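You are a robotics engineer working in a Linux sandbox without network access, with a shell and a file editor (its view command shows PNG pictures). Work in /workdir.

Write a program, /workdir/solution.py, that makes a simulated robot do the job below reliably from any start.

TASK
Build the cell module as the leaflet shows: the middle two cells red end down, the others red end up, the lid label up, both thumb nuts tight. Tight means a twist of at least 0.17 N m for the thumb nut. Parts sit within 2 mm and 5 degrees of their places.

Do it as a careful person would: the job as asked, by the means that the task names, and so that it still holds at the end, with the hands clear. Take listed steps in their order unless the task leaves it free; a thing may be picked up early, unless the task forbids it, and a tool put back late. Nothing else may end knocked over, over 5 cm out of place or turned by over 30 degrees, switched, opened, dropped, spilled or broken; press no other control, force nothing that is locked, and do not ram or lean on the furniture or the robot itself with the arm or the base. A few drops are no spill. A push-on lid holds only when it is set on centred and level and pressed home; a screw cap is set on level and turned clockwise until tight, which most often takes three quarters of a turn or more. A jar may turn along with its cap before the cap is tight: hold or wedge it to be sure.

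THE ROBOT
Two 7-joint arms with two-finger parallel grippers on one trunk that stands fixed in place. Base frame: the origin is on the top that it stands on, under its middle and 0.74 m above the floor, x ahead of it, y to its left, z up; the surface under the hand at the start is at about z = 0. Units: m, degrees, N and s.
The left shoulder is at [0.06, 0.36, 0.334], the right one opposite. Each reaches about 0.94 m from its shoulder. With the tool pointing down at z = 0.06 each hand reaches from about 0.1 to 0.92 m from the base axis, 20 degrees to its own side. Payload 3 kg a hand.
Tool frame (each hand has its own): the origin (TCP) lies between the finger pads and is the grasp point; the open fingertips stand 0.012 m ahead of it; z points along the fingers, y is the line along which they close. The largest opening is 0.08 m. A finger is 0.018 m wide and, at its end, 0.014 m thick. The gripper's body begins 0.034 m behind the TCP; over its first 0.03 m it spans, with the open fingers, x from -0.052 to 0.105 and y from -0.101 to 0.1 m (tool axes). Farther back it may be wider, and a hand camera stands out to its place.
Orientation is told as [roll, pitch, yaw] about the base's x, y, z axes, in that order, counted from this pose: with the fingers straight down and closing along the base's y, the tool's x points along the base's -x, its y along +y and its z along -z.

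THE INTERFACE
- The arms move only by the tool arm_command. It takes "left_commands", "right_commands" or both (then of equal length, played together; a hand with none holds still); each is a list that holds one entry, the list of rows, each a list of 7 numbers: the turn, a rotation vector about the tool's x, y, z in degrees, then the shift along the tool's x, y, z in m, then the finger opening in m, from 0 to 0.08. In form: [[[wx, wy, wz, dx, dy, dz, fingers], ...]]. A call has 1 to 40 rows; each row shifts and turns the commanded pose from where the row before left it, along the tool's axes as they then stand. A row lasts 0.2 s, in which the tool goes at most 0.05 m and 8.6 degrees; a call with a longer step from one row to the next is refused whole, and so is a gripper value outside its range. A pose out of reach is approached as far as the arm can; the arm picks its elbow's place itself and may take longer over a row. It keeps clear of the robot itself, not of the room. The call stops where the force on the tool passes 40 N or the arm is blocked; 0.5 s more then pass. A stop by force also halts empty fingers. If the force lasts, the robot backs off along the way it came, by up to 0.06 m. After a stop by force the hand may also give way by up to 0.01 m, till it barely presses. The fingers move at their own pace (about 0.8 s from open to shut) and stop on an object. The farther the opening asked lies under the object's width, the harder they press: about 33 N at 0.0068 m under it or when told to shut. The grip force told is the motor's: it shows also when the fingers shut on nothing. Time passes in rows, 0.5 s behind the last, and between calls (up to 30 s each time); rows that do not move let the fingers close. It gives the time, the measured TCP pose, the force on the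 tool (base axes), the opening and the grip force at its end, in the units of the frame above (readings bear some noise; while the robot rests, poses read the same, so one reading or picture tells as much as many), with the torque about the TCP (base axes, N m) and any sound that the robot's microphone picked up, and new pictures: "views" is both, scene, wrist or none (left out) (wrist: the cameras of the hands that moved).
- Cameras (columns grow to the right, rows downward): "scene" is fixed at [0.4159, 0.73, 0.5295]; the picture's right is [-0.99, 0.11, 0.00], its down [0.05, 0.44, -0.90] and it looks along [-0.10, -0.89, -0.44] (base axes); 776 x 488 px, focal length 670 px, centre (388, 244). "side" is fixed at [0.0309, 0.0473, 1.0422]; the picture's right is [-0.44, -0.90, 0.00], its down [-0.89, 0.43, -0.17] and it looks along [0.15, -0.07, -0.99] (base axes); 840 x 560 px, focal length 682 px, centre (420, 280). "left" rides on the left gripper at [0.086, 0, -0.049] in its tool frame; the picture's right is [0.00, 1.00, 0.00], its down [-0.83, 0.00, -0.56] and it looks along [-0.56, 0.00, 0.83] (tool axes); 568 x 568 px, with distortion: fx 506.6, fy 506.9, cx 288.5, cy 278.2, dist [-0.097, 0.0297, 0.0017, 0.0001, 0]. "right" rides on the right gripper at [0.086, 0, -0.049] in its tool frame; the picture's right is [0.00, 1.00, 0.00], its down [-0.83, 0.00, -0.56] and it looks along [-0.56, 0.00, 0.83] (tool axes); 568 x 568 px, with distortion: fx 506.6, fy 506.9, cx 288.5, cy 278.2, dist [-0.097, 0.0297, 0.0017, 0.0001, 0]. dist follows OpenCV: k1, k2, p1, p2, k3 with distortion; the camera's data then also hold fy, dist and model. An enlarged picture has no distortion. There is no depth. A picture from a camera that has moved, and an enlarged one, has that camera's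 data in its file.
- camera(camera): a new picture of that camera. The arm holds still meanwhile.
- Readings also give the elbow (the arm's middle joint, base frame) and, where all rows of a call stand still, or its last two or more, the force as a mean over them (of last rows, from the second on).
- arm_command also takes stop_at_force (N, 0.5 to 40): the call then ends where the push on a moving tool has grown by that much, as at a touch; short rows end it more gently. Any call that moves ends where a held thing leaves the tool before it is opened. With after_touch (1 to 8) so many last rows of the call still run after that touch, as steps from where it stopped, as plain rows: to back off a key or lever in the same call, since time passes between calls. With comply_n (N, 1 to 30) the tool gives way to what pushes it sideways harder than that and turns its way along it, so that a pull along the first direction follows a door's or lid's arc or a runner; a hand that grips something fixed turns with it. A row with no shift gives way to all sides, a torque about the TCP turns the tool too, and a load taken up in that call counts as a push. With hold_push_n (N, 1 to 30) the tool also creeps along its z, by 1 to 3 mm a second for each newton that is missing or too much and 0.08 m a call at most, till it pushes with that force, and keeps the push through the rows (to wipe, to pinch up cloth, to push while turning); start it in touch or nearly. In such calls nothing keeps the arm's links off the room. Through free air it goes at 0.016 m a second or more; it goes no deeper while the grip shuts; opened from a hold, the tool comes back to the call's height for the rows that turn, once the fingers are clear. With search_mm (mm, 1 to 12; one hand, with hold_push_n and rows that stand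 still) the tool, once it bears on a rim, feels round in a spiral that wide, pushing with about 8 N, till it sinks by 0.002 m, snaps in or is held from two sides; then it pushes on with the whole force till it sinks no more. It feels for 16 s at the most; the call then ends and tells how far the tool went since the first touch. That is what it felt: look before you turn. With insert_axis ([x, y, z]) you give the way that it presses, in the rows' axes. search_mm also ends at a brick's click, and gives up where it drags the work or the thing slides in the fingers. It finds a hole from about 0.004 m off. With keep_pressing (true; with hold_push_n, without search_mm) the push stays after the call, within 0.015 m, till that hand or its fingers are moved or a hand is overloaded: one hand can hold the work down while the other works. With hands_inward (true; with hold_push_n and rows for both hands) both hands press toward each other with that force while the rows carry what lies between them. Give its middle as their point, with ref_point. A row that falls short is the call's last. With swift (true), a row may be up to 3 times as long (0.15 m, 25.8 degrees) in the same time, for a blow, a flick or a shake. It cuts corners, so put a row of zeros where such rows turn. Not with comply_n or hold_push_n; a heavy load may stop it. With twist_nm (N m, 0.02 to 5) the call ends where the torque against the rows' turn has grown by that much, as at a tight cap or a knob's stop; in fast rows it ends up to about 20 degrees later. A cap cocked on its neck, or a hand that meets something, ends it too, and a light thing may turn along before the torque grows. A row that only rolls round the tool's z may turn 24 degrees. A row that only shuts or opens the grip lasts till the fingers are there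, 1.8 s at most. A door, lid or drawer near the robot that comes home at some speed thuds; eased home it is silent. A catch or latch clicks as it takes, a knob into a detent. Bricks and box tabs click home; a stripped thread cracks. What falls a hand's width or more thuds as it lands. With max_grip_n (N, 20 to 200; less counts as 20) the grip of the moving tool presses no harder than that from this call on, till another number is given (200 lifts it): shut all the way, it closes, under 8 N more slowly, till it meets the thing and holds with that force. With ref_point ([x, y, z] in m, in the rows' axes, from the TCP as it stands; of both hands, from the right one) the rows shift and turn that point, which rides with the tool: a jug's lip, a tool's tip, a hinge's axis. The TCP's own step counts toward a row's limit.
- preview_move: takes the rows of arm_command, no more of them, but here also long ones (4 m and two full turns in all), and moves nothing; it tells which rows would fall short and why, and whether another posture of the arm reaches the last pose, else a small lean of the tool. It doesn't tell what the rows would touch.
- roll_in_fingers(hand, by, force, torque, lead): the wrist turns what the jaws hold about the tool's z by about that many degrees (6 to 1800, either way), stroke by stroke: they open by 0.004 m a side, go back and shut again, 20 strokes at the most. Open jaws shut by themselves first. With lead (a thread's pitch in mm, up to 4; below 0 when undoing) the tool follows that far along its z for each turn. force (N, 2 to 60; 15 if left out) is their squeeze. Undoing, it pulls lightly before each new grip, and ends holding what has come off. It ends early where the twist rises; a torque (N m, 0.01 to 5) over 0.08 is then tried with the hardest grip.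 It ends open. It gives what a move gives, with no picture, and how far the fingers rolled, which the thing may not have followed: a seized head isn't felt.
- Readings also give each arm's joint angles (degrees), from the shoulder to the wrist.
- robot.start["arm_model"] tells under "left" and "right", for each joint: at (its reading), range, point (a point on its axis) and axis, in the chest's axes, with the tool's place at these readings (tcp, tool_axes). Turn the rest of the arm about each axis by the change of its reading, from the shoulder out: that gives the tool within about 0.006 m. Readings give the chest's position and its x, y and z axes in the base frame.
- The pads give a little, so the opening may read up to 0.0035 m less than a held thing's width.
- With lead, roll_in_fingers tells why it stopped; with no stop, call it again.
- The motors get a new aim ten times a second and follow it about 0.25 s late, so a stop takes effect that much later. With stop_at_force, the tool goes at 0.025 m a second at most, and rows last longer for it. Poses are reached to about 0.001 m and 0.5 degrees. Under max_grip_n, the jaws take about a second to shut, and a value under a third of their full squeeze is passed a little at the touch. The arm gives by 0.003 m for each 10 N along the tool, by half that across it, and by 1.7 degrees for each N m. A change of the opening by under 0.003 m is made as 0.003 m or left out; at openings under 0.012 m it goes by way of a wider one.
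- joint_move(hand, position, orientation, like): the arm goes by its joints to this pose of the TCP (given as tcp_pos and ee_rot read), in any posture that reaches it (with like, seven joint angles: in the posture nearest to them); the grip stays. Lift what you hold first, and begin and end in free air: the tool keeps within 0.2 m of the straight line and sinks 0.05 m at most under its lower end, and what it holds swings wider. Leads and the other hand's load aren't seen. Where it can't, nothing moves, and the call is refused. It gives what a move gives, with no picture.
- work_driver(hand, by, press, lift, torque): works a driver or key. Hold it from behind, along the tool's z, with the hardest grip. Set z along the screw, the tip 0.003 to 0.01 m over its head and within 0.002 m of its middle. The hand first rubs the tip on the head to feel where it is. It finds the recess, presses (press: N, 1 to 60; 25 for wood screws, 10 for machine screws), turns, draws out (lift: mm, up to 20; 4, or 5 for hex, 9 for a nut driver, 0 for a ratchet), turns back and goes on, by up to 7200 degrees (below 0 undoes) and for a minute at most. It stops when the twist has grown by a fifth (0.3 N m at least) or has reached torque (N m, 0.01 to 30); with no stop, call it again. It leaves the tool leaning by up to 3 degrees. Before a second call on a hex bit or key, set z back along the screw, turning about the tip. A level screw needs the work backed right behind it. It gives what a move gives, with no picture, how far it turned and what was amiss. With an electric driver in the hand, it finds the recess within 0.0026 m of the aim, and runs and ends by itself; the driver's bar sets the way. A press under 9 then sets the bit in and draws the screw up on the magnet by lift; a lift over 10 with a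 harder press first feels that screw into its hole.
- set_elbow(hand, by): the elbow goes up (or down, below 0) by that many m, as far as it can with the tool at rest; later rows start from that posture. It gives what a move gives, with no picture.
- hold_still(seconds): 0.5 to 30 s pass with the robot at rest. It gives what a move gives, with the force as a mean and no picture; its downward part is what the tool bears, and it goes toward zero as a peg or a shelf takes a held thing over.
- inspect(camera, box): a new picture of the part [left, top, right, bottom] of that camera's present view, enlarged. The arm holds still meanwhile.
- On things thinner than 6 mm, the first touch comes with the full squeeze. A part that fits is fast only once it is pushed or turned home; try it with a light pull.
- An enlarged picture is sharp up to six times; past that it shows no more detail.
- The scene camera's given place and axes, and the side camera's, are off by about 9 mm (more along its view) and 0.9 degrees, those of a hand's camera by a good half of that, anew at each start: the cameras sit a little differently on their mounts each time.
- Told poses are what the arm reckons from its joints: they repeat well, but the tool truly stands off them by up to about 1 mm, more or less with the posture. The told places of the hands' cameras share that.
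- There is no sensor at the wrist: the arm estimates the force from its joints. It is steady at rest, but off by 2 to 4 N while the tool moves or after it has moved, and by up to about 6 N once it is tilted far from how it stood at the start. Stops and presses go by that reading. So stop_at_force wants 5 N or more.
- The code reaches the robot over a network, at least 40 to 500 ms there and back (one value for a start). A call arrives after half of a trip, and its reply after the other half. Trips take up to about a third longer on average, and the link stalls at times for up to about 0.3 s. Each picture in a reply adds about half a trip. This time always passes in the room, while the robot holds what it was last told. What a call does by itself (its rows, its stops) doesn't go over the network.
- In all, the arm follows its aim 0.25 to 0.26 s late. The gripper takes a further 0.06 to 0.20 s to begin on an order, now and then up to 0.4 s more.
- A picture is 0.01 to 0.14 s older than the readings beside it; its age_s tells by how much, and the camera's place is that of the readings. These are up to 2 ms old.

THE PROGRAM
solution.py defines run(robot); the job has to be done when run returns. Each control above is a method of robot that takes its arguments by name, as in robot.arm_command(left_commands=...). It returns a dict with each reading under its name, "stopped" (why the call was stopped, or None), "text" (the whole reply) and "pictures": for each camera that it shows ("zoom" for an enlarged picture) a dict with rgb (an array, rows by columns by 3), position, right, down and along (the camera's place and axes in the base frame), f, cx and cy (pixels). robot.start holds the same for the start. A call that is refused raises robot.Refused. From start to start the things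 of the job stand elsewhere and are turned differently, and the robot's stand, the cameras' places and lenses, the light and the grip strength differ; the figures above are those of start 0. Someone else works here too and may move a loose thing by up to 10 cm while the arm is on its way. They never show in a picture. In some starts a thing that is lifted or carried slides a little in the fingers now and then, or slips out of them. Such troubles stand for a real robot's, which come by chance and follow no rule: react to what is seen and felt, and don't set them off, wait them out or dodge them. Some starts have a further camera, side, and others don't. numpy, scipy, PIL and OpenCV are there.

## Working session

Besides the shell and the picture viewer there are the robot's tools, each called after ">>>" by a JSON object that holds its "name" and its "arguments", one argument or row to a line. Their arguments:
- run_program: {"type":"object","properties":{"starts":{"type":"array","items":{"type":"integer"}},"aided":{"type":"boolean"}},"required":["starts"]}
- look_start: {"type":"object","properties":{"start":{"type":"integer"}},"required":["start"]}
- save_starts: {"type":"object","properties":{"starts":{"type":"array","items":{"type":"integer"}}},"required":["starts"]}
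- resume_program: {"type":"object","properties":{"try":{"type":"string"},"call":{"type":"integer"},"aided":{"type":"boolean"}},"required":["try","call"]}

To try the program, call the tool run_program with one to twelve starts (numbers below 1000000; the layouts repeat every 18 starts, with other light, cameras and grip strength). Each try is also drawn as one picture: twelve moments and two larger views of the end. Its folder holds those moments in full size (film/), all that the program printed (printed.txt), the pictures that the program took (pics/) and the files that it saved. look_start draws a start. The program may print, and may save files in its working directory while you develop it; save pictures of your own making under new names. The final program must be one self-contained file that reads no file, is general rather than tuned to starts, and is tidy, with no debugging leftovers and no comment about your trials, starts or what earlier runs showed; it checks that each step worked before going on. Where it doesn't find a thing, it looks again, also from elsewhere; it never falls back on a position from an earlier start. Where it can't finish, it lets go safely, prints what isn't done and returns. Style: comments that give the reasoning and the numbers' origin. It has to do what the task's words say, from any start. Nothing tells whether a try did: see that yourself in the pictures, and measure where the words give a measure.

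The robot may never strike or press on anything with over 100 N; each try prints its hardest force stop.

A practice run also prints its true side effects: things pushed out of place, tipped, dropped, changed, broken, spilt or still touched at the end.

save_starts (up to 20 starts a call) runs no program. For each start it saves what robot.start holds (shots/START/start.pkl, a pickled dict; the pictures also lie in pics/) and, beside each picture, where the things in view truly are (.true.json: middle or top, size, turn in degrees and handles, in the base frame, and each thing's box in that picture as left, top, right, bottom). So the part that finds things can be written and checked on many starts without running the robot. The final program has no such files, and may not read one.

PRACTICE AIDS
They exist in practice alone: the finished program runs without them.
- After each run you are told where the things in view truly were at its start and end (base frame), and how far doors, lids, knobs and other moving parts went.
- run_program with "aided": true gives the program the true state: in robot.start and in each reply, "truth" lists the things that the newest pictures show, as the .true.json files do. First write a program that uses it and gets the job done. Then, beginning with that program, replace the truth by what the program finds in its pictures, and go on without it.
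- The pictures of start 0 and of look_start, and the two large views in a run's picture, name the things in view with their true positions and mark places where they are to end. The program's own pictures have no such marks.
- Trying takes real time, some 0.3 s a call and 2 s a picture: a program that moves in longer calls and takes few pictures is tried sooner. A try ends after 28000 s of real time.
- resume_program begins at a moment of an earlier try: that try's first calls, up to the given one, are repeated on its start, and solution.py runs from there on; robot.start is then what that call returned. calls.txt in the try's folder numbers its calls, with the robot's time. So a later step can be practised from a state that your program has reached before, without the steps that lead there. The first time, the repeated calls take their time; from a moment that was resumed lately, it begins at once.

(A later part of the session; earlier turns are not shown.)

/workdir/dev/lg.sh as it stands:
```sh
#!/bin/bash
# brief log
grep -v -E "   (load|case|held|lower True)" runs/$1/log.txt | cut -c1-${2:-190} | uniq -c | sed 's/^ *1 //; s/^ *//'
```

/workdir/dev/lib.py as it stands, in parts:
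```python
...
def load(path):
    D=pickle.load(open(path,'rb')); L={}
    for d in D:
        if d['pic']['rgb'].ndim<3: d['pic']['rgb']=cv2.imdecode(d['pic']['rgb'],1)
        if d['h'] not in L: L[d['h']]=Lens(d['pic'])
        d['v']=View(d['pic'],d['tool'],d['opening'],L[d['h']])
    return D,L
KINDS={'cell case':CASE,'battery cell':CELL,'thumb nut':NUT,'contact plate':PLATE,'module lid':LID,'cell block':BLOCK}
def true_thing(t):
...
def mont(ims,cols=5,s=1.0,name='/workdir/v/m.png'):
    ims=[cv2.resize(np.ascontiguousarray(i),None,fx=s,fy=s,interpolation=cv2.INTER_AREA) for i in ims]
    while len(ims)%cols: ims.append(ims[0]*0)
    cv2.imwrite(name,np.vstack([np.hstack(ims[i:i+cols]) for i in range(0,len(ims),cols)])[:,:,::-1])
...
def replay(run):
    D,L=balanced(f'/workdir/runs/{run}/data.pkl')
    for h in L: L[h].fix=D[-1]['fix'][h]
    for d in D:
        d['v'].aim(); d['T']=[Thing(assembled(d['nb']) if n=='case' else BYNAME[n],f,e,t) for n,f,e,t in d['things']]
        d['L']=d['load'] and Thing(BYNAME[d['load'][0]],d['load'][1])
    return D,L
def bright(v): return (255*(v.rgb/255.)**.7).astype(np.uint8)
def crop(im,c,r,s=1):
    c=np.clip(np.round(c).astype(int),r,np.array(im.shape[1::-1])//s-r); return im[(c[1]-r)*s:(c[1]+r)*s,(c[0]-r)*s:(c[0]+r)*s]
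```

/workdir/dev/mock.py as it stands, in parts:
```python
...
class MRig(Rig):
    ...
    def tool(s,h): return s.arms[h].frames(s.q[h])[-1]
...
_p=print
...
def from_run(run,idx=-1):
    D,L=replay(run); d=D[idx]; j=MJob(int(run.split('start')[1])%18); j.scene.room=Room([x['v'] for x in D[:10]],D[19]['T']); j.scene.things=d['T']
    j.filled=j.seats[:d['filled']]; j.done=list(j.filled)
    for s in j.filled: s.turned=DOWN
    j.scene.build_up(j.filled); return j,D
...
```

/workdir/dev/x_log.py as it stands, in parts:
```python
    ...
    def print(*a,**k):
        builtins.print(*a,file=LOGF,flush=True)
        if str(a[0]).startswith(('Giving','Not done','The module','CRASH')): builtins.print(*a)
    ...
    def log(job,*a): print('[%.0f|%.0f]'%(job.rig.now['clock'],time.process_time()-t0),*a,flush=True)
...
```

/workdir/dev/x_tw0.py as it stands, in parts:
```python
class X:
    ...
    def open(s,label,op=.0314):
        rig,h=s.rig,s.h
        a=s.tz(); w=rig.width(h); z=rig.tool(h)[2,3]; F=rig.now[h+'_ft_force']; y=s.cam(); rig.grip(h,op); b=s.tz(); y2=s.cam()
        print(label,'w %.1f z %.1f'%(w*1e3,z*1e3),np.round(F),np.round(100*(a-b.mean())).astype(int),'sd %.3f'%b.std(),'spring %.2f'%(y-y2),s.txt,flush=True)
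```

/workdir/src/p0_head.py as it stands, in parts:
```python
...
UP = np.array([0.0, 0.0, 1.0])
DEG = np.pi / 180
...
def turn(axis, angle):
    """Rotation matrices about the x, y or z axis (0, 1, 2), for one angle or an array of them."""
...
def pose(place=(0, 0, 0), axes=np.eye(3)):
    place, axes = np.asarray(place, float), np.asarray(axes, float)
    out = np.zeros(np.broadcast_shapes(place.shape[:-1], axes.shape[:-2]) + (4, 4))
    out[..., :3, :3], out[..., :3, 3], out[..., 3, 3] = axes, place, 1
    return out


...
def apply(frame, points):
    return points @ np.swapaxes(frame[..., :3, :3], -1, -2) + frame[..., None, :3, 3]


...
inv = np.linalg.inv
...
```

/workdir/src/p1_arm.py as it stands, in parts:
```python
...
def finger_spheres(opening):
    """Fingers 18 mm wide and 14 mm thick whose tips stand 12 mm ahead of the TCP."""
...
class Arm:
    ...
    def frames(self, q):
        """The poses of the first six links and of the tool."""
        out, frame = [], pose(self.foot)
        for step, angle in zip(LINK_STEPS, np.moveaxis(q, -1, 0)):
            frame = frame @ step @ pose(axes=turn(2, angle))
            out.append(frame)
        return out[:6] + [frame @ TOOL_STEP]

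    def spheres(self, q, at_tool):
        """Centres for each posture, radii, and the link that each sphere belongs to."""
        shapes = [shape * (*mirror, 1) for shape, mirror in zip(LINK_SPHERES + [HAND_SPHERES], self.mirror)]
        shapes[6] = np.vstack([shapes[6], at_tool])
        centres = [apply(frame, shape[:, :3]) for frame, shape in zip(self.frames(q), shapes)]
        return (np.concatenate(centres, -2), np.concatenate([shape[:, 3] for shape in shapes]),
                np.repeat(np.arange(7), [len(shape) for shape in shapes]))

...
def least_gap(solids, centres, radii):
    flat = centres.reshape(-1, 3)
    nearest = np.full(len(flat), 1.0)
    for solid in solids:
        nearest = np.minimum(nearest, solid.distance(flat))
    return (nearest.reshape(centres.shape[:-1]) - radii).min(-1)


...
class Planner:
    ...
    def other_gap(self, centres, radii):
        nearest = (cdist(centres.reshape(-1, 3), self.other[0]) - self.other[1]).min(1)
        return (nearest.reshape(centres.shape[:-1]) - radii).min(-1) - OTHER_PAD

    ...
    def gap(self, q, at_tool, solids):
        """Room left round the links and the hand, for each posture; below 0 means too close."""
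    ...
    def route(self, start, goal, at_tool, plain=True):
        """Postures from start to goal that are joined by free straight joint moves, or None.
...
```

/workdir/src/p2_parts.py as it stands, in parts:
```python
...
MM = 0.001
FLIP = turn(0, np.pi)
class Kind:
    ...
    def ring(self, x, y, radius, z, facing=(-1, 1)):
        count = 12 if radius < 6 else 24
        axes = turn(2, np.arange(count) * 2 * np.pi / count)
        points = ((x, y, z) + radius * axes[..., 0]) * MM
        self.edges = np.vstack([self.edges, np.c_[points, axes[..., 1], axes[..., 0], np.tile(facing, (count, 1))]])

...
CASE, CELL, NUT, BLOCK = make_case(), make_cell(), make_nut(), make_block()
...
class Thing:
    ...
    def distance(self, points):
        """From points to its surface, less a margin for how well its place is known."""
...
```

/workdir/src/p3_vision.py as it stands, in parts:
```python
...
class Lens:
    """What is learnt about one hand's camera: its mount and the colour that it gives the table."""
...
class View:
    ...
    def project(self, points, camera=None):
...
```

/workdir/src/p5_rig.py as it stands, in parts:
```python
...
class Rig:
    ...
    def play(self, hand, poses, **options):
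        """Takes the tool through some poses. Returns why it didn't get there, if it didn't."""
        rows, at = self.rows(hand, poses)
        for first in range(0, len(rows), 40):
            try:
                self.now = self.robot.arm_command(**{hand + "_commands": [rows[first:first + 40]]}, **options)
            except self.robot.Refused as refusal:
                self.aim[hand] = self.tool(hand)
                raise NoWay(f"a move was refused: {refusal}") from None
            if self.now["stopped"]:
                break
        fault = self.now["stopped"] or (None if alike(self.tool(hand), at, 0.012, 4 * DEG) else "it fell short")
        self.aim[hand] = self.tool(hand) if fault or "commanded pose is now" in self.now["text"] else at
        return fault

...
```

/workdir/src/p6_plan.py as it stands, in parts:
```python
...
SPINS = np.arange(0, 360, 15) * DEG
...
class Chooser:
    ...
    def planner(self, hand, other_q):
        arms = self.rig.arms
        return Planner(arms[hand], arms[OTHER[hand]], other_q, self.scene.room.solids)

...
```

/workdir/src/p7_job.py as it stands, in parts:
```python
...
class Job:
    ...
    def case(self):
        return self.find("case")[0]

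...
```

```bash
cd /workdir; cat dev/x_res.py; dev/lg.sh 029_start56 200 | head -24
```

```text
_run2=run
def run(robot):
    if 'left' not in robot.start['pictures']:
        robot.start['pictures']={h:robot.camera(camera=h)['pictures'][h] for h in HANDS}
    _run2(robot)
path left 4
path right 4
[133|43] survey ['right', 'left'] block(293,126) case(141,173) cellD(272,74) cellD(315,176) cellU(268,124) cellU(318,127) cellU(401,151) cellU(410,198) lid(327,-265) nutU(365,-43) nutU(369,-141) plate
[133|46] DRAG case (160.0,140.0) 55 -> 85
[133|46] PICK case (140.9,173.0,0.2) right yaw 55 lean 0 q[43, 3, 41, -137, -3, 140, 76] hold (-49.0,0.0,75.0) #18
[194|48] PICK cellD (271.7,74.0,41.0) right yaw 105 lean 0 q[64, 2, 0, -140, 0, 142, 4] hold (-0.0,-0.0,28.0) #21
[232|55]   sits cell 1 True [55 24 25 22 19 16] #23
[232|56] PICK cellD (314.7,176.7,40.9) right yaw -120 lean 0 q[67, 18, -2, -117, 1, 135, -131] hold (-0.0,-0.0,28.0) #24
[269|62]   sits cell 2 True [60 18 13  8  6  7] #26
[269|63] PICK cellU (268.9,124.0,41.2) right yaw -165 lean 0 q[64, 8, 2, -131, -1, 140, -83] hold (-0.0,0.0,28.0) #27
[302|67]   sits cell 3 True [66 16 24 14  8  5] #29
[302|68] PICK cellU (318.4,127.6,41.1) right yaw -165 lean 0 q[67, 12, -5, -126, 2, 138, -89] hold (-0.0,0.0,28.0) #30
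[338|71]   sits cell 4 True [52  6 17  6  3  1] #32
[338|72] PICK cellU (401.0,150.8,34.9) right yaw -135 lean 0 q[60, 21, -4, -112, 2, 133, -125] hold (0.0,-0.0,28.0) #33
[369|74]   sits cell 5 True [61 15 17 19 12 10] #35
[369|75] PICK cellU (410.1,197.8,35.1) right yaw -150 lean 0 q[58, 28, 0, -101, 0, 129, -107] hold (-0.0,0.0,28.0) #36
[404|79]   sits cell 6 True [74 17 14 13  6  3] #38
[404|79] PICK plate (271.5,-113.4,0.0) right yaw 123 lean 0 q[49, -14, 0, -170, 0, 155, -29] hold (-0.0,-0.0,13.5) #39
["stopped in row 3 (right hand): the force on the tool changed by as much as was asked; the commanded pose now
[436|85]   sits the plate True [77 15  7  5  4  3] #41
[436|85] PICK lid (327.3,-265.4,0.1) right yaw -18 lean 0 q[-37, -54, 77, -171, 71, 123, 37] hold (0.0,-0.0,13.5) #42
["stopped in row 2 (right hand): the force on the tool changed by as much as was asked; the commanded pose now
[472|92]   sits the lid True [68 30 15 17 18  8] #44
[472|93] PICK nutU (364.8,-42.5,0.0) right yaw 45 lean 0 q[48, 3, -2, -149, 0, 152, 46] hold (-0.0,0.0,13.4) #45
```

```bash
cd /workdir; grep -n -A200 "sits the lid True" runs/029_start69/log.txt | grep -v "   case\|winding\|path \|changed by" | sed 's/ tz .*//' | cut -c1-190 | head -120
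```

```text
78:[574|86]   sits the lid True [54 15 10 15 10 15] #48
79-[574|86] PICK nutU (319.0,71.1,0.0) right yaw 105 lean 0 q[63, 11, -4, -137, 1, 148, -2] hold (-0.0,0.0,13.4) #49
80-[590|87]   held w 0.0238 41.2
82-      right a move was stopped: stopped (right hand): the held thing left the tool; the commanded pose [60, -1, 0, -137, 8, 131, -38] [-11, 32, 87, -150, -53, 138, -143]
83-nut 1: a move was stopped: stopped (right hand): the held thing left the tool; the commanded pose is now the measured one; trying again
84-[598|88] DROP nut tool (282.7,57.4,219.9) from (318.9,70.7,-0.0) now (190.0,38.0,7.0) t180 (347.0,-103.0,7.0) t0
85-[602|88] PICK nutU (347.0,-102.2,0.0) right yaw 120 lean 0 q[50, -5, -8, -159, -2, 154, -32] hold (0.0,-0.0,13.4) #50
86-[614|88]   held w 0.0237 42.1
88-      right a move was refused: it found no way there; nothing moved [3, 4, 62, -144, -16, 114, -70] [-11, 18, 88, -152, -35, 148, -110]
89-[625|90]   load (0.0,-0.0,13.4) tilt 0.0 sup 0.30  err(0.3,-0.2,0.3) tilt 0 #51
92-[630|91]   lower True dz 0.5 [0.5, -0.7, -0.8]
94-[646|92]   sits nut 1 True [54 13  1  3  2  0] #52
95-[646|93] TIGHTEN nut 1 case 81.9
97-      right a move was stopped: stopped (right hand): the force on the tool passed its limit at 40 N ( [35, 5, 44, -146, -13, 136, -124] [-10, 16, 87, -152, -33, 149, -119]
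98-nut 1: a move was stopped: stopped (right hand): the force on the tool passed its limit at 40 N (the readings are from after the stop); the commanded pose is now the measured one; trying 
99-[656|94] TIGHTEN nut 1 case 81.9
103-[679|95]   wind p0.00 g42 slide 1.0 sum 540 
104-[689|95]   wind p0.00 g42 slide 0.7 sum 810 
105-[700|95]   wind p0.00 g42 slide 0.9 sum 1080 
106-[710|95]   wind p0.00 g42 slide 1.0 sum 1350 
107-[720|95]   wind p0.00 g42 slide 1.0 sum 1620 
108-[730|95]   wind p0.00 g42 slide 0.8 sum 1890 
109-[740|95]   wind p0.00 g42 slide 0.9 sum 2130 
110-[748|96]   wind p0.33 g20 slide 0.1 sum 2178 case (82.0, [0.12, 0.099]) rel [(100.0, 4.0)]
111-[757|96]   wind p0.33 g20 slide 1.2 sum 2226 case (82.0, [0.12, 0.099]) rel [(100.0, 32.0)]
112-[766|96]   wind p0.33 g20 slide 2.0 sum 2274 case (81.0, [0.12, 0.099]) rel [(100.0, 39.0)]
113-[774|96]   wind p0.33 g20 slide 1.8 sum 2322 case (81.0, [0.121, 0.099]) rel [(100.0, 40.0)]
114-[775|96]   spin 1.2
115-[783|96]   wind p0.33 g42 slide 2.1 sum 2362 case (81.0, [0.121, 0.099]) rel [(100.0, 55.0)]
116-[784|97]   spin 0.1
117-[786|97]   tight grip 42 sum 2362 case (81.0, [0.121, 0.099]) rel [(100.0, 55.0)]
119-[794|98]   sits nut 1 True [70  7  6 12  2  1] #56
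120-[794|101] DRAG nutU (250.0,50.0) -0 -> -0
121-[794|101] PICK nutU (188.2,40.9,-0.0) right yaw 165 lean -20 q[36, 2, 32, -149, 33, 144, -80] hold (5.4,0.0,14.8) #57
122-[811|102]   held w 0.0237 42.1
123-[818|103] PICK nutU (249.9,50.2,-0.0) right yaw -150 lean 0 q[49, 5, 15, -147, -3, 151, -98] hold (0.0,0.0,13.4) #59
124-[832|104]   held w 0.0238 41.7
125-[838|105]   load (0.0,-0.2,-0.2) tilt 0.0 sup 0.37  err(0.3,1.6,0.1) tilt 180 #60
127-nut 2: the case or the nut has shifted; trying again
128-[842|106] SET_DOWN (249.2,51.6,12.7) right yaw -150 lean 0 q[76, 5, -11, -147, 2, 151, -101] #61
129-[844|107]   load (0.0,-0.2,-0.2) tilt 0.0 sup 0.39  err(1.1,0.6,0.8) tilt 180 #61
131-[852|107]   lower True dz 0.7 [0.7, 0.4, 0.6]
132-[857|122] PICK nutD (248.8,51.0,13.0) left yaw 135 lean -22 q[-21, 0, -36, -148, -5, 127, 217] hold (1.1,0.0,2.7) #63
133-[893|123]   held w 0.0237 41.6
134-[895|123] SET_DOWN (270.0,10.0,17.5) left yaw -30 lean 53 q[-46, 24, -5, -119, -15, 91, 31] #64
135-      left a move was stopped: stopped (left hand): the held thing left the tool; the commanded pose  [-20, -1, -38, -148, -5, 126, 194] [-46, 24, -5, -119, -15, 91, 31]
136-nut 2: a move was stopped: stopped (left hand): the held thing left the tool; the commanded pose is now the measured one; trying again
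137-[899|123] DROP nut tool (250.5,43.6,150.5) from (249.2,50.4,13.0) now (295.0,85.0,7.0) t180 (113.0,50.0,100.0) t0
138-[905|123] PICK nutU (297.6,84.6,-0.0) right yaw 90 lean 0 q[65, 11, -3, -137, 1, 148, 16] hold (0.0,0.0,13.4) #65
139-[924|124]   held w 0.0238 42.3
140-[932|126]   load (0.0,-0.0,16.7) tilt -0.0 sup 0.31  err(-0.1,0.1,-4.1) tilt 180 #66
142-[936|126]   lower True dz -1.4 [-0.4, -0.5, 0.2]
146-[957|129]   sits nut 2 True [24  5  6  3  1  0] #69
147-[957|129] TIGHTEN nut 2 case 80.9
150-[976|130]   wind p0.00 g42 slide 0.0 sum 540 
151-[986|130]   wind p0.00 g42 slide 0.2 sum 810 
152-[996|130]   wind p0.00 g42 slide -0.3 sum 1080 
153-[1007|131]   wind p0.00 g42 slide 0.0 sum 1350 
154-[1017|131]   wind p0.00 g42 slide -0.1 sum 1620 
155-[1028|131]   wind p0.00 g42 slide 0.0 sum 1890 
156-[1037|131]   wind p0.00 g42 slide 0.0 sum 2130 
157-[1045|131]   wind p0.33 g20 slide 0.3 sum 2178 case (81.0, [0.12, 0.099]) rel [(101.0, 0.0), (100.0, 55.0)]
158-[1054|131]   wind p0.33 g20 slide 0.3 sum 2226 case (81.0, [0.12, 0.099]) rel [(101.0, 48.0), (100.0, 55.0)]
159-[1063|131]   wind p0.33 g21 slide 0.1 sum 2274 case (81.0, [0.12, 0.099]) rel [(101.0, 97.0), (100.0, 55.0)]
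160-[1071|131]   wind p0.33 g20 slide 0.3 sum 2322 case (81.0, [0.12, 0.099]) rel [(101.0, 146.0), (100.0, 55.0)]
161-[1079|131]   wind p0.33 g20 slide 0.5 sum 2370 case (81.0, [0.12, 0.099]) rel [(101.0, 13.0), (100.0, 55.0)]
162-[1087|131]   wind p0.33 g20 slide 0.3 sum 2418 case (81.0, [0.12, 0.099]) rel [(101.0, 61.0), (100.0, 55.0)]
163-[1096|131]   wind p0.33 g20 slide 0.3 sum 2466 case (81.0, [0.12, 0.099]) rel [(101.0, 109.0), (100.0, 55.0)]
164-[1105|131]   wind p0.33 g20 slide 0.7 sum 2514 case (81.0, [0.12, 0.099]) rel [(101.0, 156.0), (100.0, 55.0)]
165-[1114|131]   wind p0.33 g20 slide 0.4 sum 2562 case (81.0, [0.121, 0.099]) rel [(101.0, 22.0), (100.0, 55.0)]
166-[1122|131]   wind p0.33 g20 slide 0.1 sum 2610 case (81.0, [0.121, 0.099]) rel [(101.0, 71.0), (100.0, 55.0)]
167-[1131|131]   wind p0.33 g20 slide 0.4 sum 2658 case (81.0, [0.121, 0.099]) rel [(101.0, 118.0), (100.0, 55.0)]
168-[1139|131]   wind p0.33 g20 slide 0.5 sum 2706 case (81.0, [0.121, 0.099]) rel [(101.0, 166.0), (100.0, 55.0)]
169-[1148|131]   wind p0.33 g20 slide 0.8 sum 2754 case (81.0, [0.121, 0.099]) rel [(101.0, 33.0), (100.0, 55.0)]
170-[1156|131]   wind p0.33 g20 slide 0.5 sum 2802 case (81.0, [0.121, 0.099]) rel [(101.0, 79.0), (100.0, 55.0)]
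171-[1164|131]   wind p0.33 g20 slide 0.9 sum 2850 case (81.0, [0.121, 0.099]) rel [(101.0, 125.0), (100.0, 55.0)]
172-[1173|131]   wind p0.33 g20 slide 0.7 sum 2898 case (81.0, [0.121, 0.099]) rel [(101.0, 170.0), (100.0, 55.0)]
173-[1182|131]   wind p0.33 g20 slide 0.9 sum 2946 case (81.0, [0.121, 0.099]) rel [(101.0, 34.0), (100.0, 55.0)]
174-[1190|131]   wind p0.33 g20 slide 0.7 sum 2994 case (81.0, [0.121, 0.099]) rel [(101.0, 79.0), (100.0, 55.0)]
175-[1198|131]   wind p0.33 g20 slide 0.9 sum 3042 case (81.0, [0.121, 0.1]) rel [(101.0, 124.0), (100.0, 55.0)]
176-[1206|131]   wind p0.33 g20 slide 0.8 sum 3090 case (81.0, [0.121, 0.1]) rel [(101.0, 169.0), (100.0, 55.0)]
177-[1215|131]   wind p0.33 g20 slide 1.1 sum 3138 case (81.0, [0.121, 0.1]) rel [(101.0, 35.0), (100.0, 55.0)]
178-[1223|131]   wind p0.33 g20 slide 1.0 sum 3186 case (81.0, [0.121, 0.1]) rel [(101.0, 80.0), (100.0, 55.0)]
179-[1231|131]   wind p0.33 g20 slide 0.9 sum 3234 case (81.0, [0.121, 0.1]) rel [(101.0, 125.0), (100.0, 55.0)]
180-[1240|131]   wind p0.33 g20 slide 1.2 sum 3282 case (81.0, [0.121, 0.1]) rel [(101.0, 169.0), (100.0, 55.0)]
181-[1249|131]   wind p0.33 g20 slide 1.1 sum 3330 case (81.0, [0.121, 0.1]) rel [(101.0, 34.0), (100.0, 55.0)]
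182-[1257|131]   wind p0.33 g19 slide 0.8 sum 3378 case (81.0, [0.121, 0.1]) rel [(101.0, 80.0), (100.0, 55.0)]
183-[1266|131]   wind p0.33 g20 slide 1.1 sum 3426 case (81.0, [0.121, 0.1]) rel [(101.0, 124.0), (100.0, 55.0)]
184-[1274|131]   wind p0.33 g20 slide 1.0 sum 3474 case (81.0, [0.121, 0.1]) rel [(101.0, 169.0), (100.0, 55.0)]
185-[1283|131]   wind p0.33 g20 slide 0.9 sum 3522 case (81.0, [0.121, 0.1]) rel [(101.0, 35.0), (100.0, 55.0)]
186-[1292|131]   wind p0.33 g20 slide 1.1 sum 3570 case (80.0, [0.121, 0.1]) rel [(101.0, 78.0), (100.0, 54.0)]
187-[1300|131]   wind p0.33 g21 slide 0.5 sum 3618 case (80.0, [0.121, 0.1]) rel [(101.0, 124.0), (100.0, 54.0)]
188-[1309|131]   wind p0.33 g20 slide 0.9 sum 3666 case (80.0, [0.121, 0.1]) rel [(101.0, 169.0), (100.0, 54.0)]
189-[1317|131]   wind p0.33 g20 slide 0.9 sum 3714 case (80.0, [0.121, 0.1]) rel [(101.0, 34.0), (100.0, 54.0)]
190-[1326|131]   wind p0.33 g20 slide 0.9 sum 3762 case (80.0, [0.121, 0.1]) rel [(101.0, 79.0), (100.0, 54.0)]
191-[1334|131]   wind p0.33 g21 slide 1.2 sum 3810 case (80.0, [0.121, 0.1]) rel [(101.0, 124.0), (100.0, 54.0)]
192-[1342|132]   wind p0.33 g20 slide 1.0 sum 3858 case (80.0, [0.121, 0.1]) rel [(101.0, 169.0), (100.0, 54.0)]
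193-[1351|132]   wind p0.33 g20 slide 1.1 sum 3906 case (80.0, [0.121, 0.1]) rel [(101.0, 33.0), (100.0, 54.0)]
194-[1360|132]   wind p0.33 g20 slide 0.8 sum 3954 case (80.0, [0.121, 0.1]) rel [(101.0, 78.0), (100.0, 54.0)]
195-[1368|132]   wind p0.33 g20 slide 0.5 sum 4002 case (80.0, [0.121, 0.1]) rel [(101.0, 124.0), (100.0, 54.0)]
196-[1377|132]   wind p0.33 g20 slide 0.9 sum 4050 case (80.0, [0.121, 0.1]) rel [(101.0, 169.0), (100.0, 54.0)]
197-[1385|132]   wind p0.33 g20 slide 1.3 sum 4098 case (80.0, [0.121, 0.1]) rel [(101.0, 34.0), (100.0, 54.0)]
198-[1394|132]   wind p0.33 g20 slide 1.1 sum 4146 case (80.0, [0.121, 0.1]) rel [(101.0, 79.0), (100.0, 54.0)]
199-[1402|132]   wind p0.33 g20 slide 0.4 sum 4194 case (80.0, [0.121, 0.1]) rel [(101.0, 125.0), (100.0, 54.0)]
200-[1410|132]   wind p0.33 g20 slide 1.0 sum 4242 case (80.0, [0.121, 0.1]) rel [(101.0, 170.0), (100.0, 54.0)]
201-[1419|132]   wind p0.33 g20 slide 0.9 sum 4290 case (80.0, [0.121, 0.1]) rel [(101.0, 34.0), (100.0, 54.0)]
202-[1428|132]   wind p0.33 g21 slide 0.5 sum 4338 case (80.0, [0.121, 0.1]) rel [(101.0, 80.0), (100.0, 54.0)]
203-nut 2: nut 2 does not take the thread; trying again
204-[1436|134]   load (-0.0,-0.0,23.5) tilt 0.0 sup 0.23  err(-1.2,-2.0,-6.2) tilt 180 #71
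206-nut 2: the case or the nut has shifted; trying again
207-[1443|136]   load (-0.0,0.0,22.5) tilt 0.0 sup 0.27  err(-0.9,-1.4,-5.7) tilt 180 #72
209-[1447|136]   lower True dz -1.4 [-0.3, -0.5, -1.3]
213-[1465|140]   sits nut 2 False [18  6  3  5  1  0] #75
214-nut 2: the part is not in its seat; trying again
217-      left a move was refused: it found no way there; nothing moved [-2, -30, 1, -100, 0, 70, 44] [-146, -39, 10, -167, 8, 128, 247]
220-      left a move was refused: it found no way there; nothing moved [-147, -39, 12, -167, 9, 128, 246] [-74, 12, -3, -116, 1, 128, 148]
223-Giving up: no nut was found.
224-Not done: nut 2.
225-[1708|180] end 104
```

```bash
cd /workdir; export OMP_NUM_THREADS=1 OPENBLAS_NUM_THREADS=1; sed -n 86,102p runs/029_start69/log.txt | cut -c1-220; awk '$2>628 && $2<668' runs/029_start69/calls.txt | cut -c1-100 | sed 's/arm_command/ac/' | paste - - - - - -; cat > dev/t69.py <<'E'
__name__='x'
exec(open('/workdir/dev/mock.py').read())
j,D=from_run('029_start69',53)
for i in (51,52,53): d=D[i]; _p(i,d['clock'],d['h'],{h:np.round(q/DEG).astype(int).tolist() for h,q in d['q'].items()},d['tool'][:3,3])
arm=j.rig.arms['right']
q=np.array([35, 5, 44, -146, -13, 136, -124])*DEG
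_p('tcp',arm.frames(q)[-1])
P=j.choose.planner('right',D[53]['q']['left'])
c,r,l=arm.spheres(q,finger_spheres(.031))
for name,S in (('body',P.body),('furn',P.furniture),('things',j.scene.things)):
    for k,s in enumerate(S):
        d=s.distance(c[l>=2])-r[l>=2]
        if d.min()<.06: _p(name,k,getattr(getattr(s,'kind',0),'name',''),d.min().round(3),l[l>=2][d.argmin()],c[l>=2][d.argmin()])
_p(P.other_gap(c,r), P.gap(q[None],finger_spheres(.031),[]))
ims=[]
for i in (57,59,60,65,66,71):
    d=D[i]; v=d['v']
    if d['L']: c=v.project((v.tool@d['L'].frame)[:3,3])
    else: c=v.project(min([t for t in d['T'] if t.kind is NUT],key=lambda t:np.linalg.norm(t.place-v.tool[:3,3])).place)
    ims.append(cv2.resize(crop(bright(v),c,80),None,fx=2.5,fy=2.5,interpolation=cv2.INTER_CUBIC))
mont(ims,3)
E
rm -f v/m.png; python3 dev/t69.py
```

```text
[614|88]   held w 0.0237 42.1
      path right 4
      right a move was refused: it found no way there; nothing moved [3, 4, 62, -144, -16, 114, -70] [-11, 18, 88, -152, -35, 148, -110]
[625|90]   load (0.0,-0.0,13.4) tilt 0.0 sup 0.30  err(0.3,-0.2,0.3) tilt 0 #51
[625|91]   case (120.0,99.2) 82.2  err(-1.0,0.2,-0.1) tilt 0 dyaw -0.8
      ["stopped in row 2 (right hand): the force on the tool changed by as much as was asked; the commanded pose now
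[630|91]   lower True dz 0.5 [0.5, -0.7, -0.8]
[646|92]   case (119.7,99.0) 81.9  err(-0.3,-0.0,0.0) tilt 0 dyaw -0.1
[646|92]   sits nut 1 True [54 13  1  3  2  0] #52
[646|93] TIGHTEN nut 1 case 81.9
      winding right yaw -90 lean 0 q[-10, 16, 87, -152, -33, 149, -119] sweep 270
      right a move was stopped: stopped (right hand): the force on the tool passed its limit at 40 N ( [35, 5, 44, -146, -13, 136, -124] [-10, 16, 87, -152, -33, 149, -119]
nut 1: a move was stopped: stopped (right hand): the force on the tool passed its limit at 40 N (the readings are from after the stop); the commanded pose is now the measured one; trying again
[656|94] TIGHTEN nut 1 case 81.9
      winding right yaw -30 lean 0 q[-12, 69, 89, -147, -79, 108, -152] sweep 270
      path right 4
[664|95]   case (120.2,99.0) 82.0  err(0.2,-0.0,-0.2) tilt 0 dyaw 0.0
320 628.1 s ac	321 628.3 s preview_move	322 630.3 s ac	323 633.4 s ac	324 634.9 s ac	325 636.0 s ac
326 637.9 s joint_move	327 644.4 s joint_move	328 645.5 s hold_still	329 645.7 s camera	330 649.3 s ac	331 651.1 s joint_move
332 652.9 s joint_move	333 654.1 s hold_still	334 655.3 s hold_still	335 656.4 s hold_still	336 658.2 s ac	337 659.9 s joint_move
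338 661.3 s joint_move	339 663.0 s joint_move	340 664.1 s hold_still	341 664.3 s camera	342 665.9 s ac	343 666.1 s preview_move
344 667.8 s ac					
51 625.4 right {'left': [0, -30, 0, -100, 0, 70, 45], 'right': [-11, 20, 87, -152, -38, 147, -108]} [0.113 0.051 0.138]
52 645.5 right {'left': [0, -30, 0, -100, 0, 70, 45], 'right': [57, 2, 22, -136, 5, 123, -119]} [0.13  0.079 0.198]
53 664.1 right {'left': [0, -30, 0, -100, 0, 70, 45], 'right': [-12, 67, 89, -147, -78, 110, -152]} [0.113 0.051 0.137]
tcp [[ 0.202  0.978  0.053  0.144]
 [ 0.955 -0.184 -0.235  0.037]
 [-0.22   0.098 -0.971  0.133]
 [ 0.     0.     0.     1.   ]]
body 1  0.05 6 [0.122 0.038 0.127]
body 2  0.031 4 [0.052 0.    0.35 ]
things 0 case 0.01 6 [0.123 0.043 0.125]
0.0816960272186868 [0.023]
```

View /workdir/v/m.png

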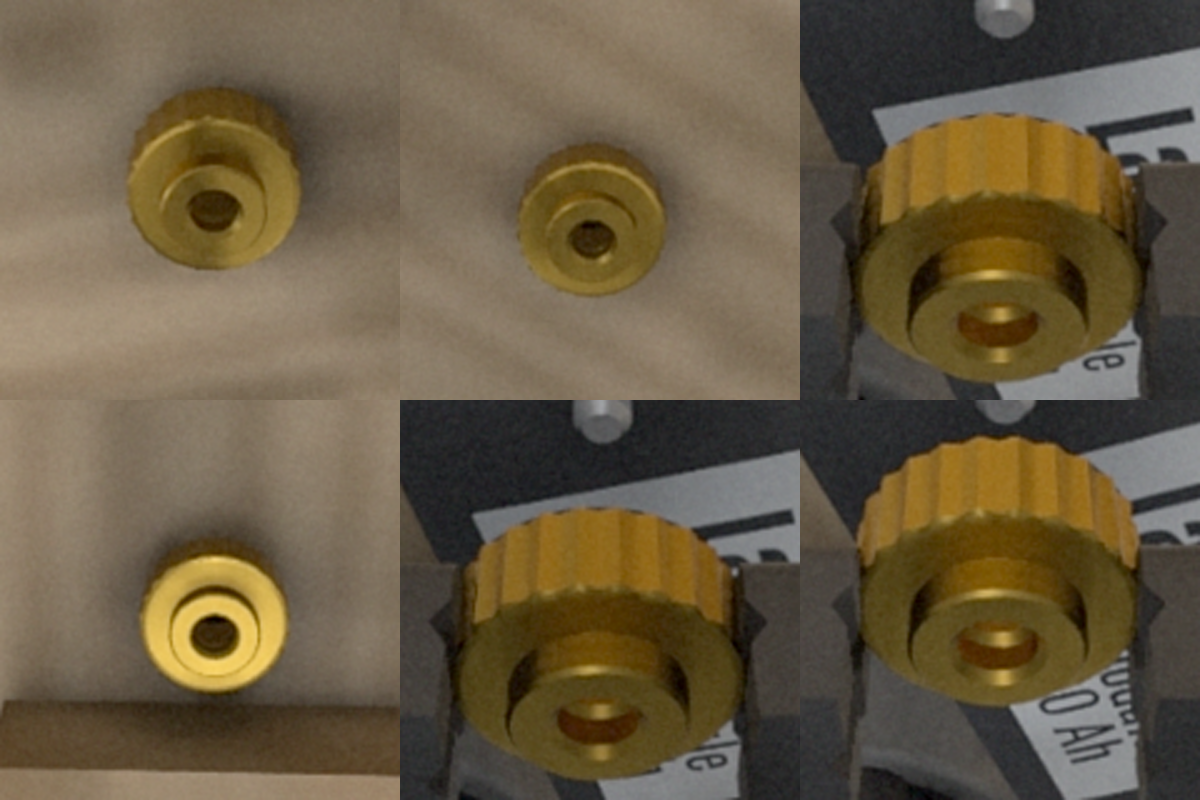

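```bash
cd /workdir; export OMP_NUM_THREADS=1 OPENBLAS_NUM_THREADS=1; cat dev/t_flip.py; cat > dev/t69b.py <<'E'
__name__='x'
exec(open('/workdir/dev/mock.py').read())
j,D=from_run('029_start69',53)
arm=j.rig.arms['right']
P=j.choose.planner('right',D[53]['q']['left'])
a=D[52]['q']['right']; b=np.array([-10, 16, 87, -152, -33, 149, -119])*DEG
at=finger_spheres(.0314)
r=P.route(a,b,at); _p(np.round(np.array(r)/DEG))
for u,w in zip(r,r[1:]):
  for q in np.linspace(u,w,9):
    c,rr,l=arm.spheres(q,at)
    _p(np.round(q/DEG).astype(int),arm.frames(q)[-1][:3,3],'low %.3f'%(c[l==6][:,2]-rr[l==6]).min(),'case %.3f'%(j.case().distance(c)-rr).min(),'body %.3f'%least_gap(P.body,c[l>=2],rr[l>=2]))
E
python3 dev/t69b.py; grep -c "40 N" runs/02[5-9]*/log.txt | grep -v ":0"
```

```text
exec(open('/workdir/dev/lib.py').read())
OV=pose(UP*.013,FLIP)
for run in sys.argv[1:]:
    D,L=replay(run); out=[]
    for i,d in enumerate(D):
        if not d['L'] or d['L'].kind is not NUT: continue
        view=d['v']; ld=d["L"]; others=[t for t in d['T'] if t.kind.name=='case']
        if abs(d['opening']-NUT.width)>.004: continue
        down = unit(np.cross(view.tool[:3, 1], np.cross(-UP, view.tool[:3, 1])))
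        pads = pose(view.tool[:3, 3], np.stack([np.cross(view.tool[:3, 1], down), view.tool[:3, 1], down], 1))
        def fit(slide, swing, spread,own=np.eye(4)):
            guess = pads @ pose(UP * slide, turn(1, swing)) @ inv(pads) @ view.tool @ ld.frame@own
            held, support = refine([view], Thing(ld.kind.held, guess), others, spread, (8, 5, 3, 2), pads)
            return support * view.match(ld.at(held.frame), others).score ** 2
        S=HELD * (0.1, 1, 0.01, 1, 0.003, 1); S2=HELD * (0.3, 1, 1, 1, 0.003, 1)
        f=lambda own:(fit(0,0,S,own)*100,max(fit(s,0,S2,own) for s in (0,.003,.006))*100)
        out.append('#%d up %.0f/%.0f fl %.0f/%.0f'%(i,*f(np.eye(4)),*f(OV)))
    print(run,' | '.join(out))
[[  57.    2.   22. -136.    5.  123. -119.]
 [ -10.   16.   87. -152.  -33.  149. -119.]]
[  57    2   22 -136    5  123 -119] [0.13  0.079 0.198] low 0.185 case 0.080 body 0.066
[  49    3   30 -138    0  126 -119] [0.138 0.07  0.176] low 0.163 case 0.058 body 0.060
[  40    5   38 -140   -5  130 -119] [0.142 0.062 0.158] low 0.144 case 0.037 body 0.053
[  32    7   46 -142   -9  133 -119] [0.144 0.055 0.143] low 0.129 case 0.021 body 0.046
[  24    9   55 -144  -14  136 -119] [0.142 0.051 0.133] low 0.119 case 0.011 body 0.042
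[  15   11   63 -146  -19  139 -119] [0.138 0.048 0.127] low 0.113 case 0.005 body 0.040
[   7   12   71 -148  -24  143 -119] [0.132 0.048 0.125] low 0.112 case 0.004 body 0.039
[  -2   14   79 -150  -28  146 -119] [0.124 0.049 0.129] low 0.116 case 0.008 body 0.036
[ -10   16   87 -152  -33  149 -119] [0.116 0.052 0.138] low 0.125 case 0.018 body 0.032
runs/029_start69/log.txt:2
```

```bash
cd /workdir; export OMP_NUM_THREADS=1 OPENBLAS_NUM_THREADS=1; cat > dev/mk_nuts.py <<'E'
# collects all close pictures of flat nuts (held or on the table) with the truth
exec(open('/workdir/dev/lib.py').read())
import os
S=[]
for p in sorted(glob.glob('/workdir/runs/02[4-9]_*/data.pkl')+glob.glob('/workdir/runs/03*_*/data.pkl')):
    run=p.split('/')[-2]
    try: D,L=replay(run)
    except Exception as e: continue
    for i,d in enumerate(D):
        v=d['v']; T=[t for t in d['truth'] or [] if t['name']=='thumb nut']
        if not T: continue
        if d['L'] and d['L'].kind is NUT and abs(d['opening']-NUT.width)<.004:
            t=min(T,key=lambda t:np.linalg.norm(t['centre']-v.tool[:3,3])); held=1; F=v.tool@pose((0,0,.0134),FLIP)
            if np.linalg.norm(t['centre']-v.tool[:3,3])>.03 or v.tool[2,2]>-.99: continue
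        elif not d['L'] and d['opening']<.045:
            t=min(T,key=lambda t:np.linalg.norm(t['centre']-v.tool[:3,3])); held=0
            if t['centre'][2]>.01 or np.linalg.norm((t['centre']-v.tool[:3,3])[:2])>.03: continue
            F=pose(t['centre'][:2]+[0])
        else: continue
        if 10<t['tilt']<170: continue
        S.append(dict(run=run,i=i,held=held,flip=t['tilt']>90,F=F,pic=d['pic'],tool=d['tool'],opening=d['opening'],fix=v.lens.fix,wood=v.lens.wood,z=(inv(v.tool)@[*t['centre'],1])[2]))
pickle.dump(S,open('/workdir/dev/nuts.pkl','wb'))
for h in (0,1):
    for f in (0,1): print(h,f,sum(s['held']==h and s['flip']==f for s in S))
E
time python3 dev/mk_nuts.py
```

```text
0 0 60
0 1 8
1 0 50
1 1 7
real	0m12.879s
user	0m11.151s
sys	0m1.193s
```

```bash
cd /workdir; export OMP_NUM_THREADS=1 OPENBLAS_NUM_THREADS=1; cat > dev/t_hub.py <<'E'
exec(open('/workdir/dev/lib.py').read())
S=pickle.load(open('/workdir/dev/nuts.pkl','rb'))
OV=pose(UP*.013,FLIP)
def hubkind(r=7.2,rings=((3.8,0),)):
    k=copy.copy(NUT); k.edges=np.zeros((0,11)); k.ring(0,0,r,0)
    for a,b in rings: k.ring(0,0,a,b)
    return k
def radial(v,F):
    """median over the angles of the radial slope, on the plane of the top face"""
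    r=np.arange(2,12.01,.25)*MM; ax=turn(2,np.arange(36)*10*DEG)[...,0]
    P=apply(F,(ax[:,None]*r[:,None]+UP*.013).reshape(-1,3)); px=v.project(P).reshape(36,-1,2).astype(np.float32)
    pr=cv2.remap(v.smooth,px[...,0],px[...,1],cv2.INTER_LINEAR)
    return r,np.log(pr[...,:2].mean(2)+4)
ims=[];R=[]
for s in S:
    L=Lens(s['pic']); L.fix=s['fix']; L.wood=s['wood']; v=View(s['pic'],s['tool'],s['opening'],L); s['v']=v
sel=[s for s in S if s['flip']]+[s for s in S if not s['flip']][::5]
for s in sel:
    v=s['v']; F=s['F'].copy()
    if s['held']: F=v.tool@pose((0,0,s['z']+.0065),FLIP)
    g=np.linspace(-.016,.016,128); P=apply(F,np.stack(np.meshgrid(g,g,[.013]),-1).reshape(-1,3)); px=v.project(P).reshape(128,128,2).astype(np.float32)
    ims.append(cv2.remap(bright(v),px[...,0],px[...,1],cv2.INTER_LINEAR))
mont(ims,10)
E
rm -f v/m.png; python3 dev/t_hub.py
```

```text
(no output)
```

View /workdir/v/m.png

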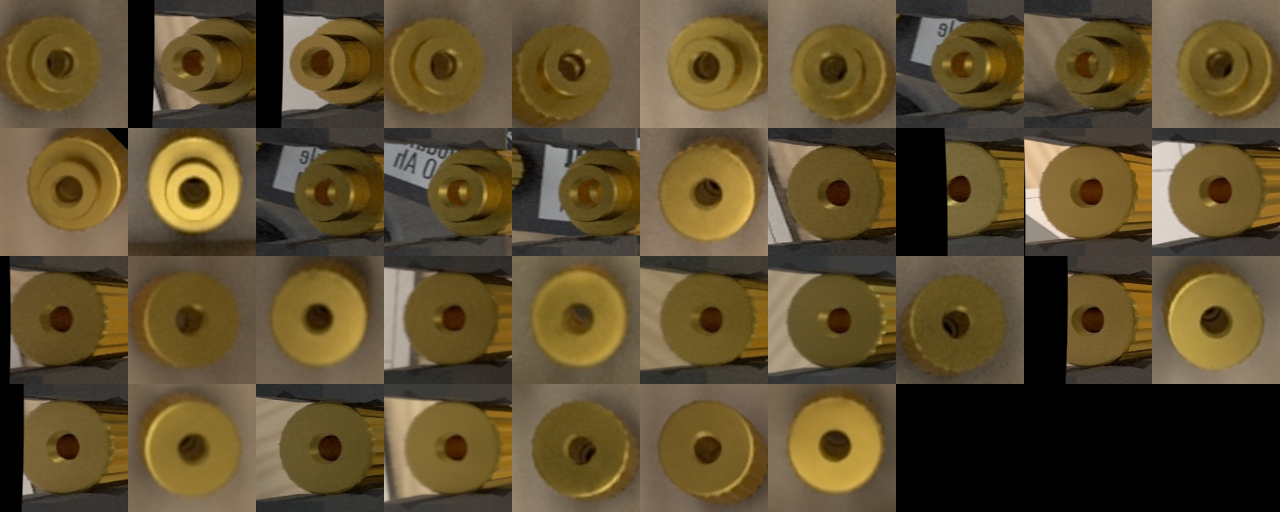

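```bash
cd /workdir; export OMP_NUM_THREADS=1 OPENBLAS_NUM_THREADS=1; cat > dev/t_hub2.py <<'E'
exec(open('/workdir/dev/lib.py').read())
S=pickle.load(open('/workdir/dev/nuts.pkl','rb'))
def rough(v,F,held,lo=5.5,hi=9,q=60):
    spokes=turn(2,SPINS)[:,None,:,0]*np.arange(lo,hi+.01,.5)[:,None]*MM+UP*.013
    shifts=np.array(list(itertools.product((-1,0,1),(-1,0,1),range(-2,11) if held else (-2,-1,0,1,2))))*MM
    P=apply(F,spokes.reshape(-1,3))[None]-shifts[:,None]
    px=v.project(P).astype(np.float32)
    val=np.log(cv2.remap(v.smooth,px[...,0],px[...,1],cv2.INTER_LINEAR,borderMode=cv2.BORDER_REPLICATE)[...,:2].mean(2)+4).reshape(len(shifts),24,-1)
    return np.percentile(np.ptp(val,axis=2),q,axis=1).min()
for s in S:
    L=Lens(s['pic']); L.fix=s['fix']; L.wood=s['wood']; s['v']=View(s['pic'],s['tool'],s['opening'],L)
for lo,hi,q in ((5.5,9,50),(5.5,9,75),(5.5,9,85),(5.5,10,75),(5,10,75)):
    print(lo,hi,q)
    for h in (0,1):
        a=np.array([rough(s['v'],s['F'],h,lo,hi,q) for s in S if s['held']==h and not s['flip']]); b=np.array([rough(s['v'],s['F'],h,lo,hi,q) for s in S if s['held']==h and s['flip']])
        print('  held',h,'up',np.median(a).round(3),np.sort(a)[-5:],'flip',np.sort(b))
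E
python3 dev/t_hub2.py
```

```text
5.5 9 50
  held 0 up 0.031 [0.056 0.057 0.064 0.093 0.149] flip [0.072 0.079 0.101 0.121 0.141 0.162 0.186 0.212]
  held 1 up 0.033 [0.048 0.048 0.049 0.06  0.062] flip [0.034 0.115 0.161 0.179 0.196 0.2   0.303]
5.5 9 75
  held 0 up 0.051 [0.11  0.121 0.124 0.135 0.215] flip [0.187 0.233 0.241 0.25  0.257 0.268 0.291 0.776]
  held 1 up 0.042 [0.06  0.061 0.067 0.077 0.079] flip [0.295 0.301 0.306 0.391 0.401 0.515 0.646]
5.5 9 85
  held 0 up 0.059 [0.138 0.146 0.152 0.229 0.287] flip [0.267 0.285 0.289 0.316 0.324 0.391 0.404 1.109]
  held 1 up 0.047 [0.069 0.076 0.088 0.092 0.161] flip [0.339 0.355 0.411 0.521 0.544 0.652 0.679]
5.5 10 75
  held 0 up 0.069 [0.16  0.167 0.168 0.204 0.264] flip [0.265 0.276 0.282 0.294 0.302 0.314 0.327 0.894]
  held 1 up 0.05 [0.073 0.074 0.075 0.092 0.095] flip [0.359 0.362 0.368 0.533 0.603 0.667 0.753]
5 10 75
  held 0 up 0.08 [0.183 0.194 0.221 0.243 0.297] flip [0.295 0.302 0.305 0.311 0.32  0.322 0.332 0.894]
  held 1 up 0.058 [0.084 0.087 0.091 0.098 0.115] flip [0.374 0.375 0.389 0.559 0.657 0.675 0.77 ]
```

```bash
cd /workdir; cat > solution.py <<'E'
def run(robot):
    def show(r): print({k:r[k] for k in ('right_tcp_pos','right_ee_rot','right_joint angles','right_opening','left_joint angles','stopped')}); print([l for l in r['text'].split('\n') if not l.startswith(('left','right','chest','clock'))])
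    show(robot.start)
    rows=[[0,0,16,0,0,0,0]]*3
    print(robot.preview_move(right_commands=[rows])['text'][:600])
    show(robot.arm_command(right_commands=[rows]))
    show(robot.hold_still(seconds=1))
    rows=[[0,0,16,0,0,0,0.031]]*3
    print(robot.preview_move(right_commands=[rows])['text'][:600])
    robot.camera(camera='scene')
E
```

```text
(no output)
```

>>> {"name": "resume_program", "arguments": {
  "try": "029_start56",
  "call": 469,
  "aided": true
}}

```text
start 56: the program ran to its end; ended at 814 s after 5 calls; force stops 0; side effects: bm nut1 is still touched; picture: runs/030_start56/film.png
truly, at the start (base frame, m): cell case middle [0.141, 0.173, 0.051], turned 55.0 degrees; battery cell middle [0.409, 0.198, 0.035], turned -104.0 degrees; battery cell middle [0.268, 0.124, 0.041], turned -86.0 degrees; battery cell middle [0.314, 0.177, 0.041], turned -86.0 degrees; battery cell middle [0.271, 0.074, 0.041], turned -86.0 degrees; battery cell middle [0.318, 0.128, 0.041], turned -86.0 degrees; battery cell middle [0.4, 0.151, 0.035], turned 102.0 degrees; contact plate middle [0.271, -0.112, 0.004], turned 123.0 degrees; module lid middle [0.327, -0.264, 0.006], turned 162.0 degrees; thumb nut middle [0.363, -0.041, 0.007], turned 61.0 degrees; thumb nut middle [0.369, -0.142, 0.007], turned -118.0 degrees; leaflet middle [0.588, -0.049, 0.133], turned -101.0 degrees; cell block middle [0.293, 0.126, 0.012], turned -86.0 degrees
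truly, at the end (base frame, m): cell case middle [0.161, 0.139, 0.051], turned 84.0 degrees; battery cell middle [0.151, 0.165, 0.039], turned -50.0 degrees; battery cell middle [0.171, 0.113, 0.039], turned 163.0 degrees; battery cell middle [0.149, 0.14, 0.039], turned -167.0 degrees; battery cell middle [0.174, 0.137, 0.039], turned -78.0 degrees; battery cell middle [0.146, 0.116, 0.039], turned -152.0 degrees; battery cell middle [0.176, 0.163, 0.039], turned 142.0 degrees; contact plate middle [0.162, 0.139, 0.078], turned 85.0 degrees; module lid middle [0.162, 0.139, 0.088], turned -95.0 degrees; thumb nut middle [0.156, 0.09, 0.1], turned -148.0 degrees; thumb nut middle [0.166, 0.188, 0.101], turned -46.0 degrees; cell block middle [0.293, 0.126, 0.012], turned -86.0 degrees
{'right_tcp_pos': [0.1663, 0.1879, 0.1108], 'right_ee_rot': [0.0, 0.3, -119.8], 'right_joint angles': [70.9, 21.9, 7.9, 125.8, -5.6, 32.4, -157.3], 'right_opening': 0.024, 'left_joint angles': [23.8, -30.0, 0.7, 100.0, 0.4, 110.1, -0.5], 'stopped': None}
[]
right hand would fall short: row 2, 3 (row 2: the arm would meet the robot's body; short by 0.0 m and 16.0 degrees; another posture of the arm reaches the last pose)
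{'right_tcp_pos': [0.1664, 0.1879, 0.1107], 'right_ee_rot': [0.2, 0.0, -135.5], 'right_joint angles': [73.2, 21.9, 5.7, 125.5, -4.2, 32.9, -142.5], 'right_opening': 0.024, 'left_joint angles': [23.8, -30.0, 0.7, 100.0, 0.4, 110.1, -0.5], 'stopped': None}
[]
{'right_tcp_pos': [0.1664, 0.188, 0.1107], 'right_ee_rot': [0.2, 0.0, -135.5], 'right_joint angles': [73.2, 21.9, 5.7, 125.5, -4.3, 32.9, -142.5], 'right_opening': 0.024, 'left_joint angles': [23.8, -30.0, 0.7, 100.0, 0.4, 110.1, -0.5], 'stopped': None}
[]
right hand would fall short: row 1, 2, 3 (row 1: the arm would meet the robot's body; short by 0.0 m and 16.0 degrees; another posture of the arm reaches the last pose)
```

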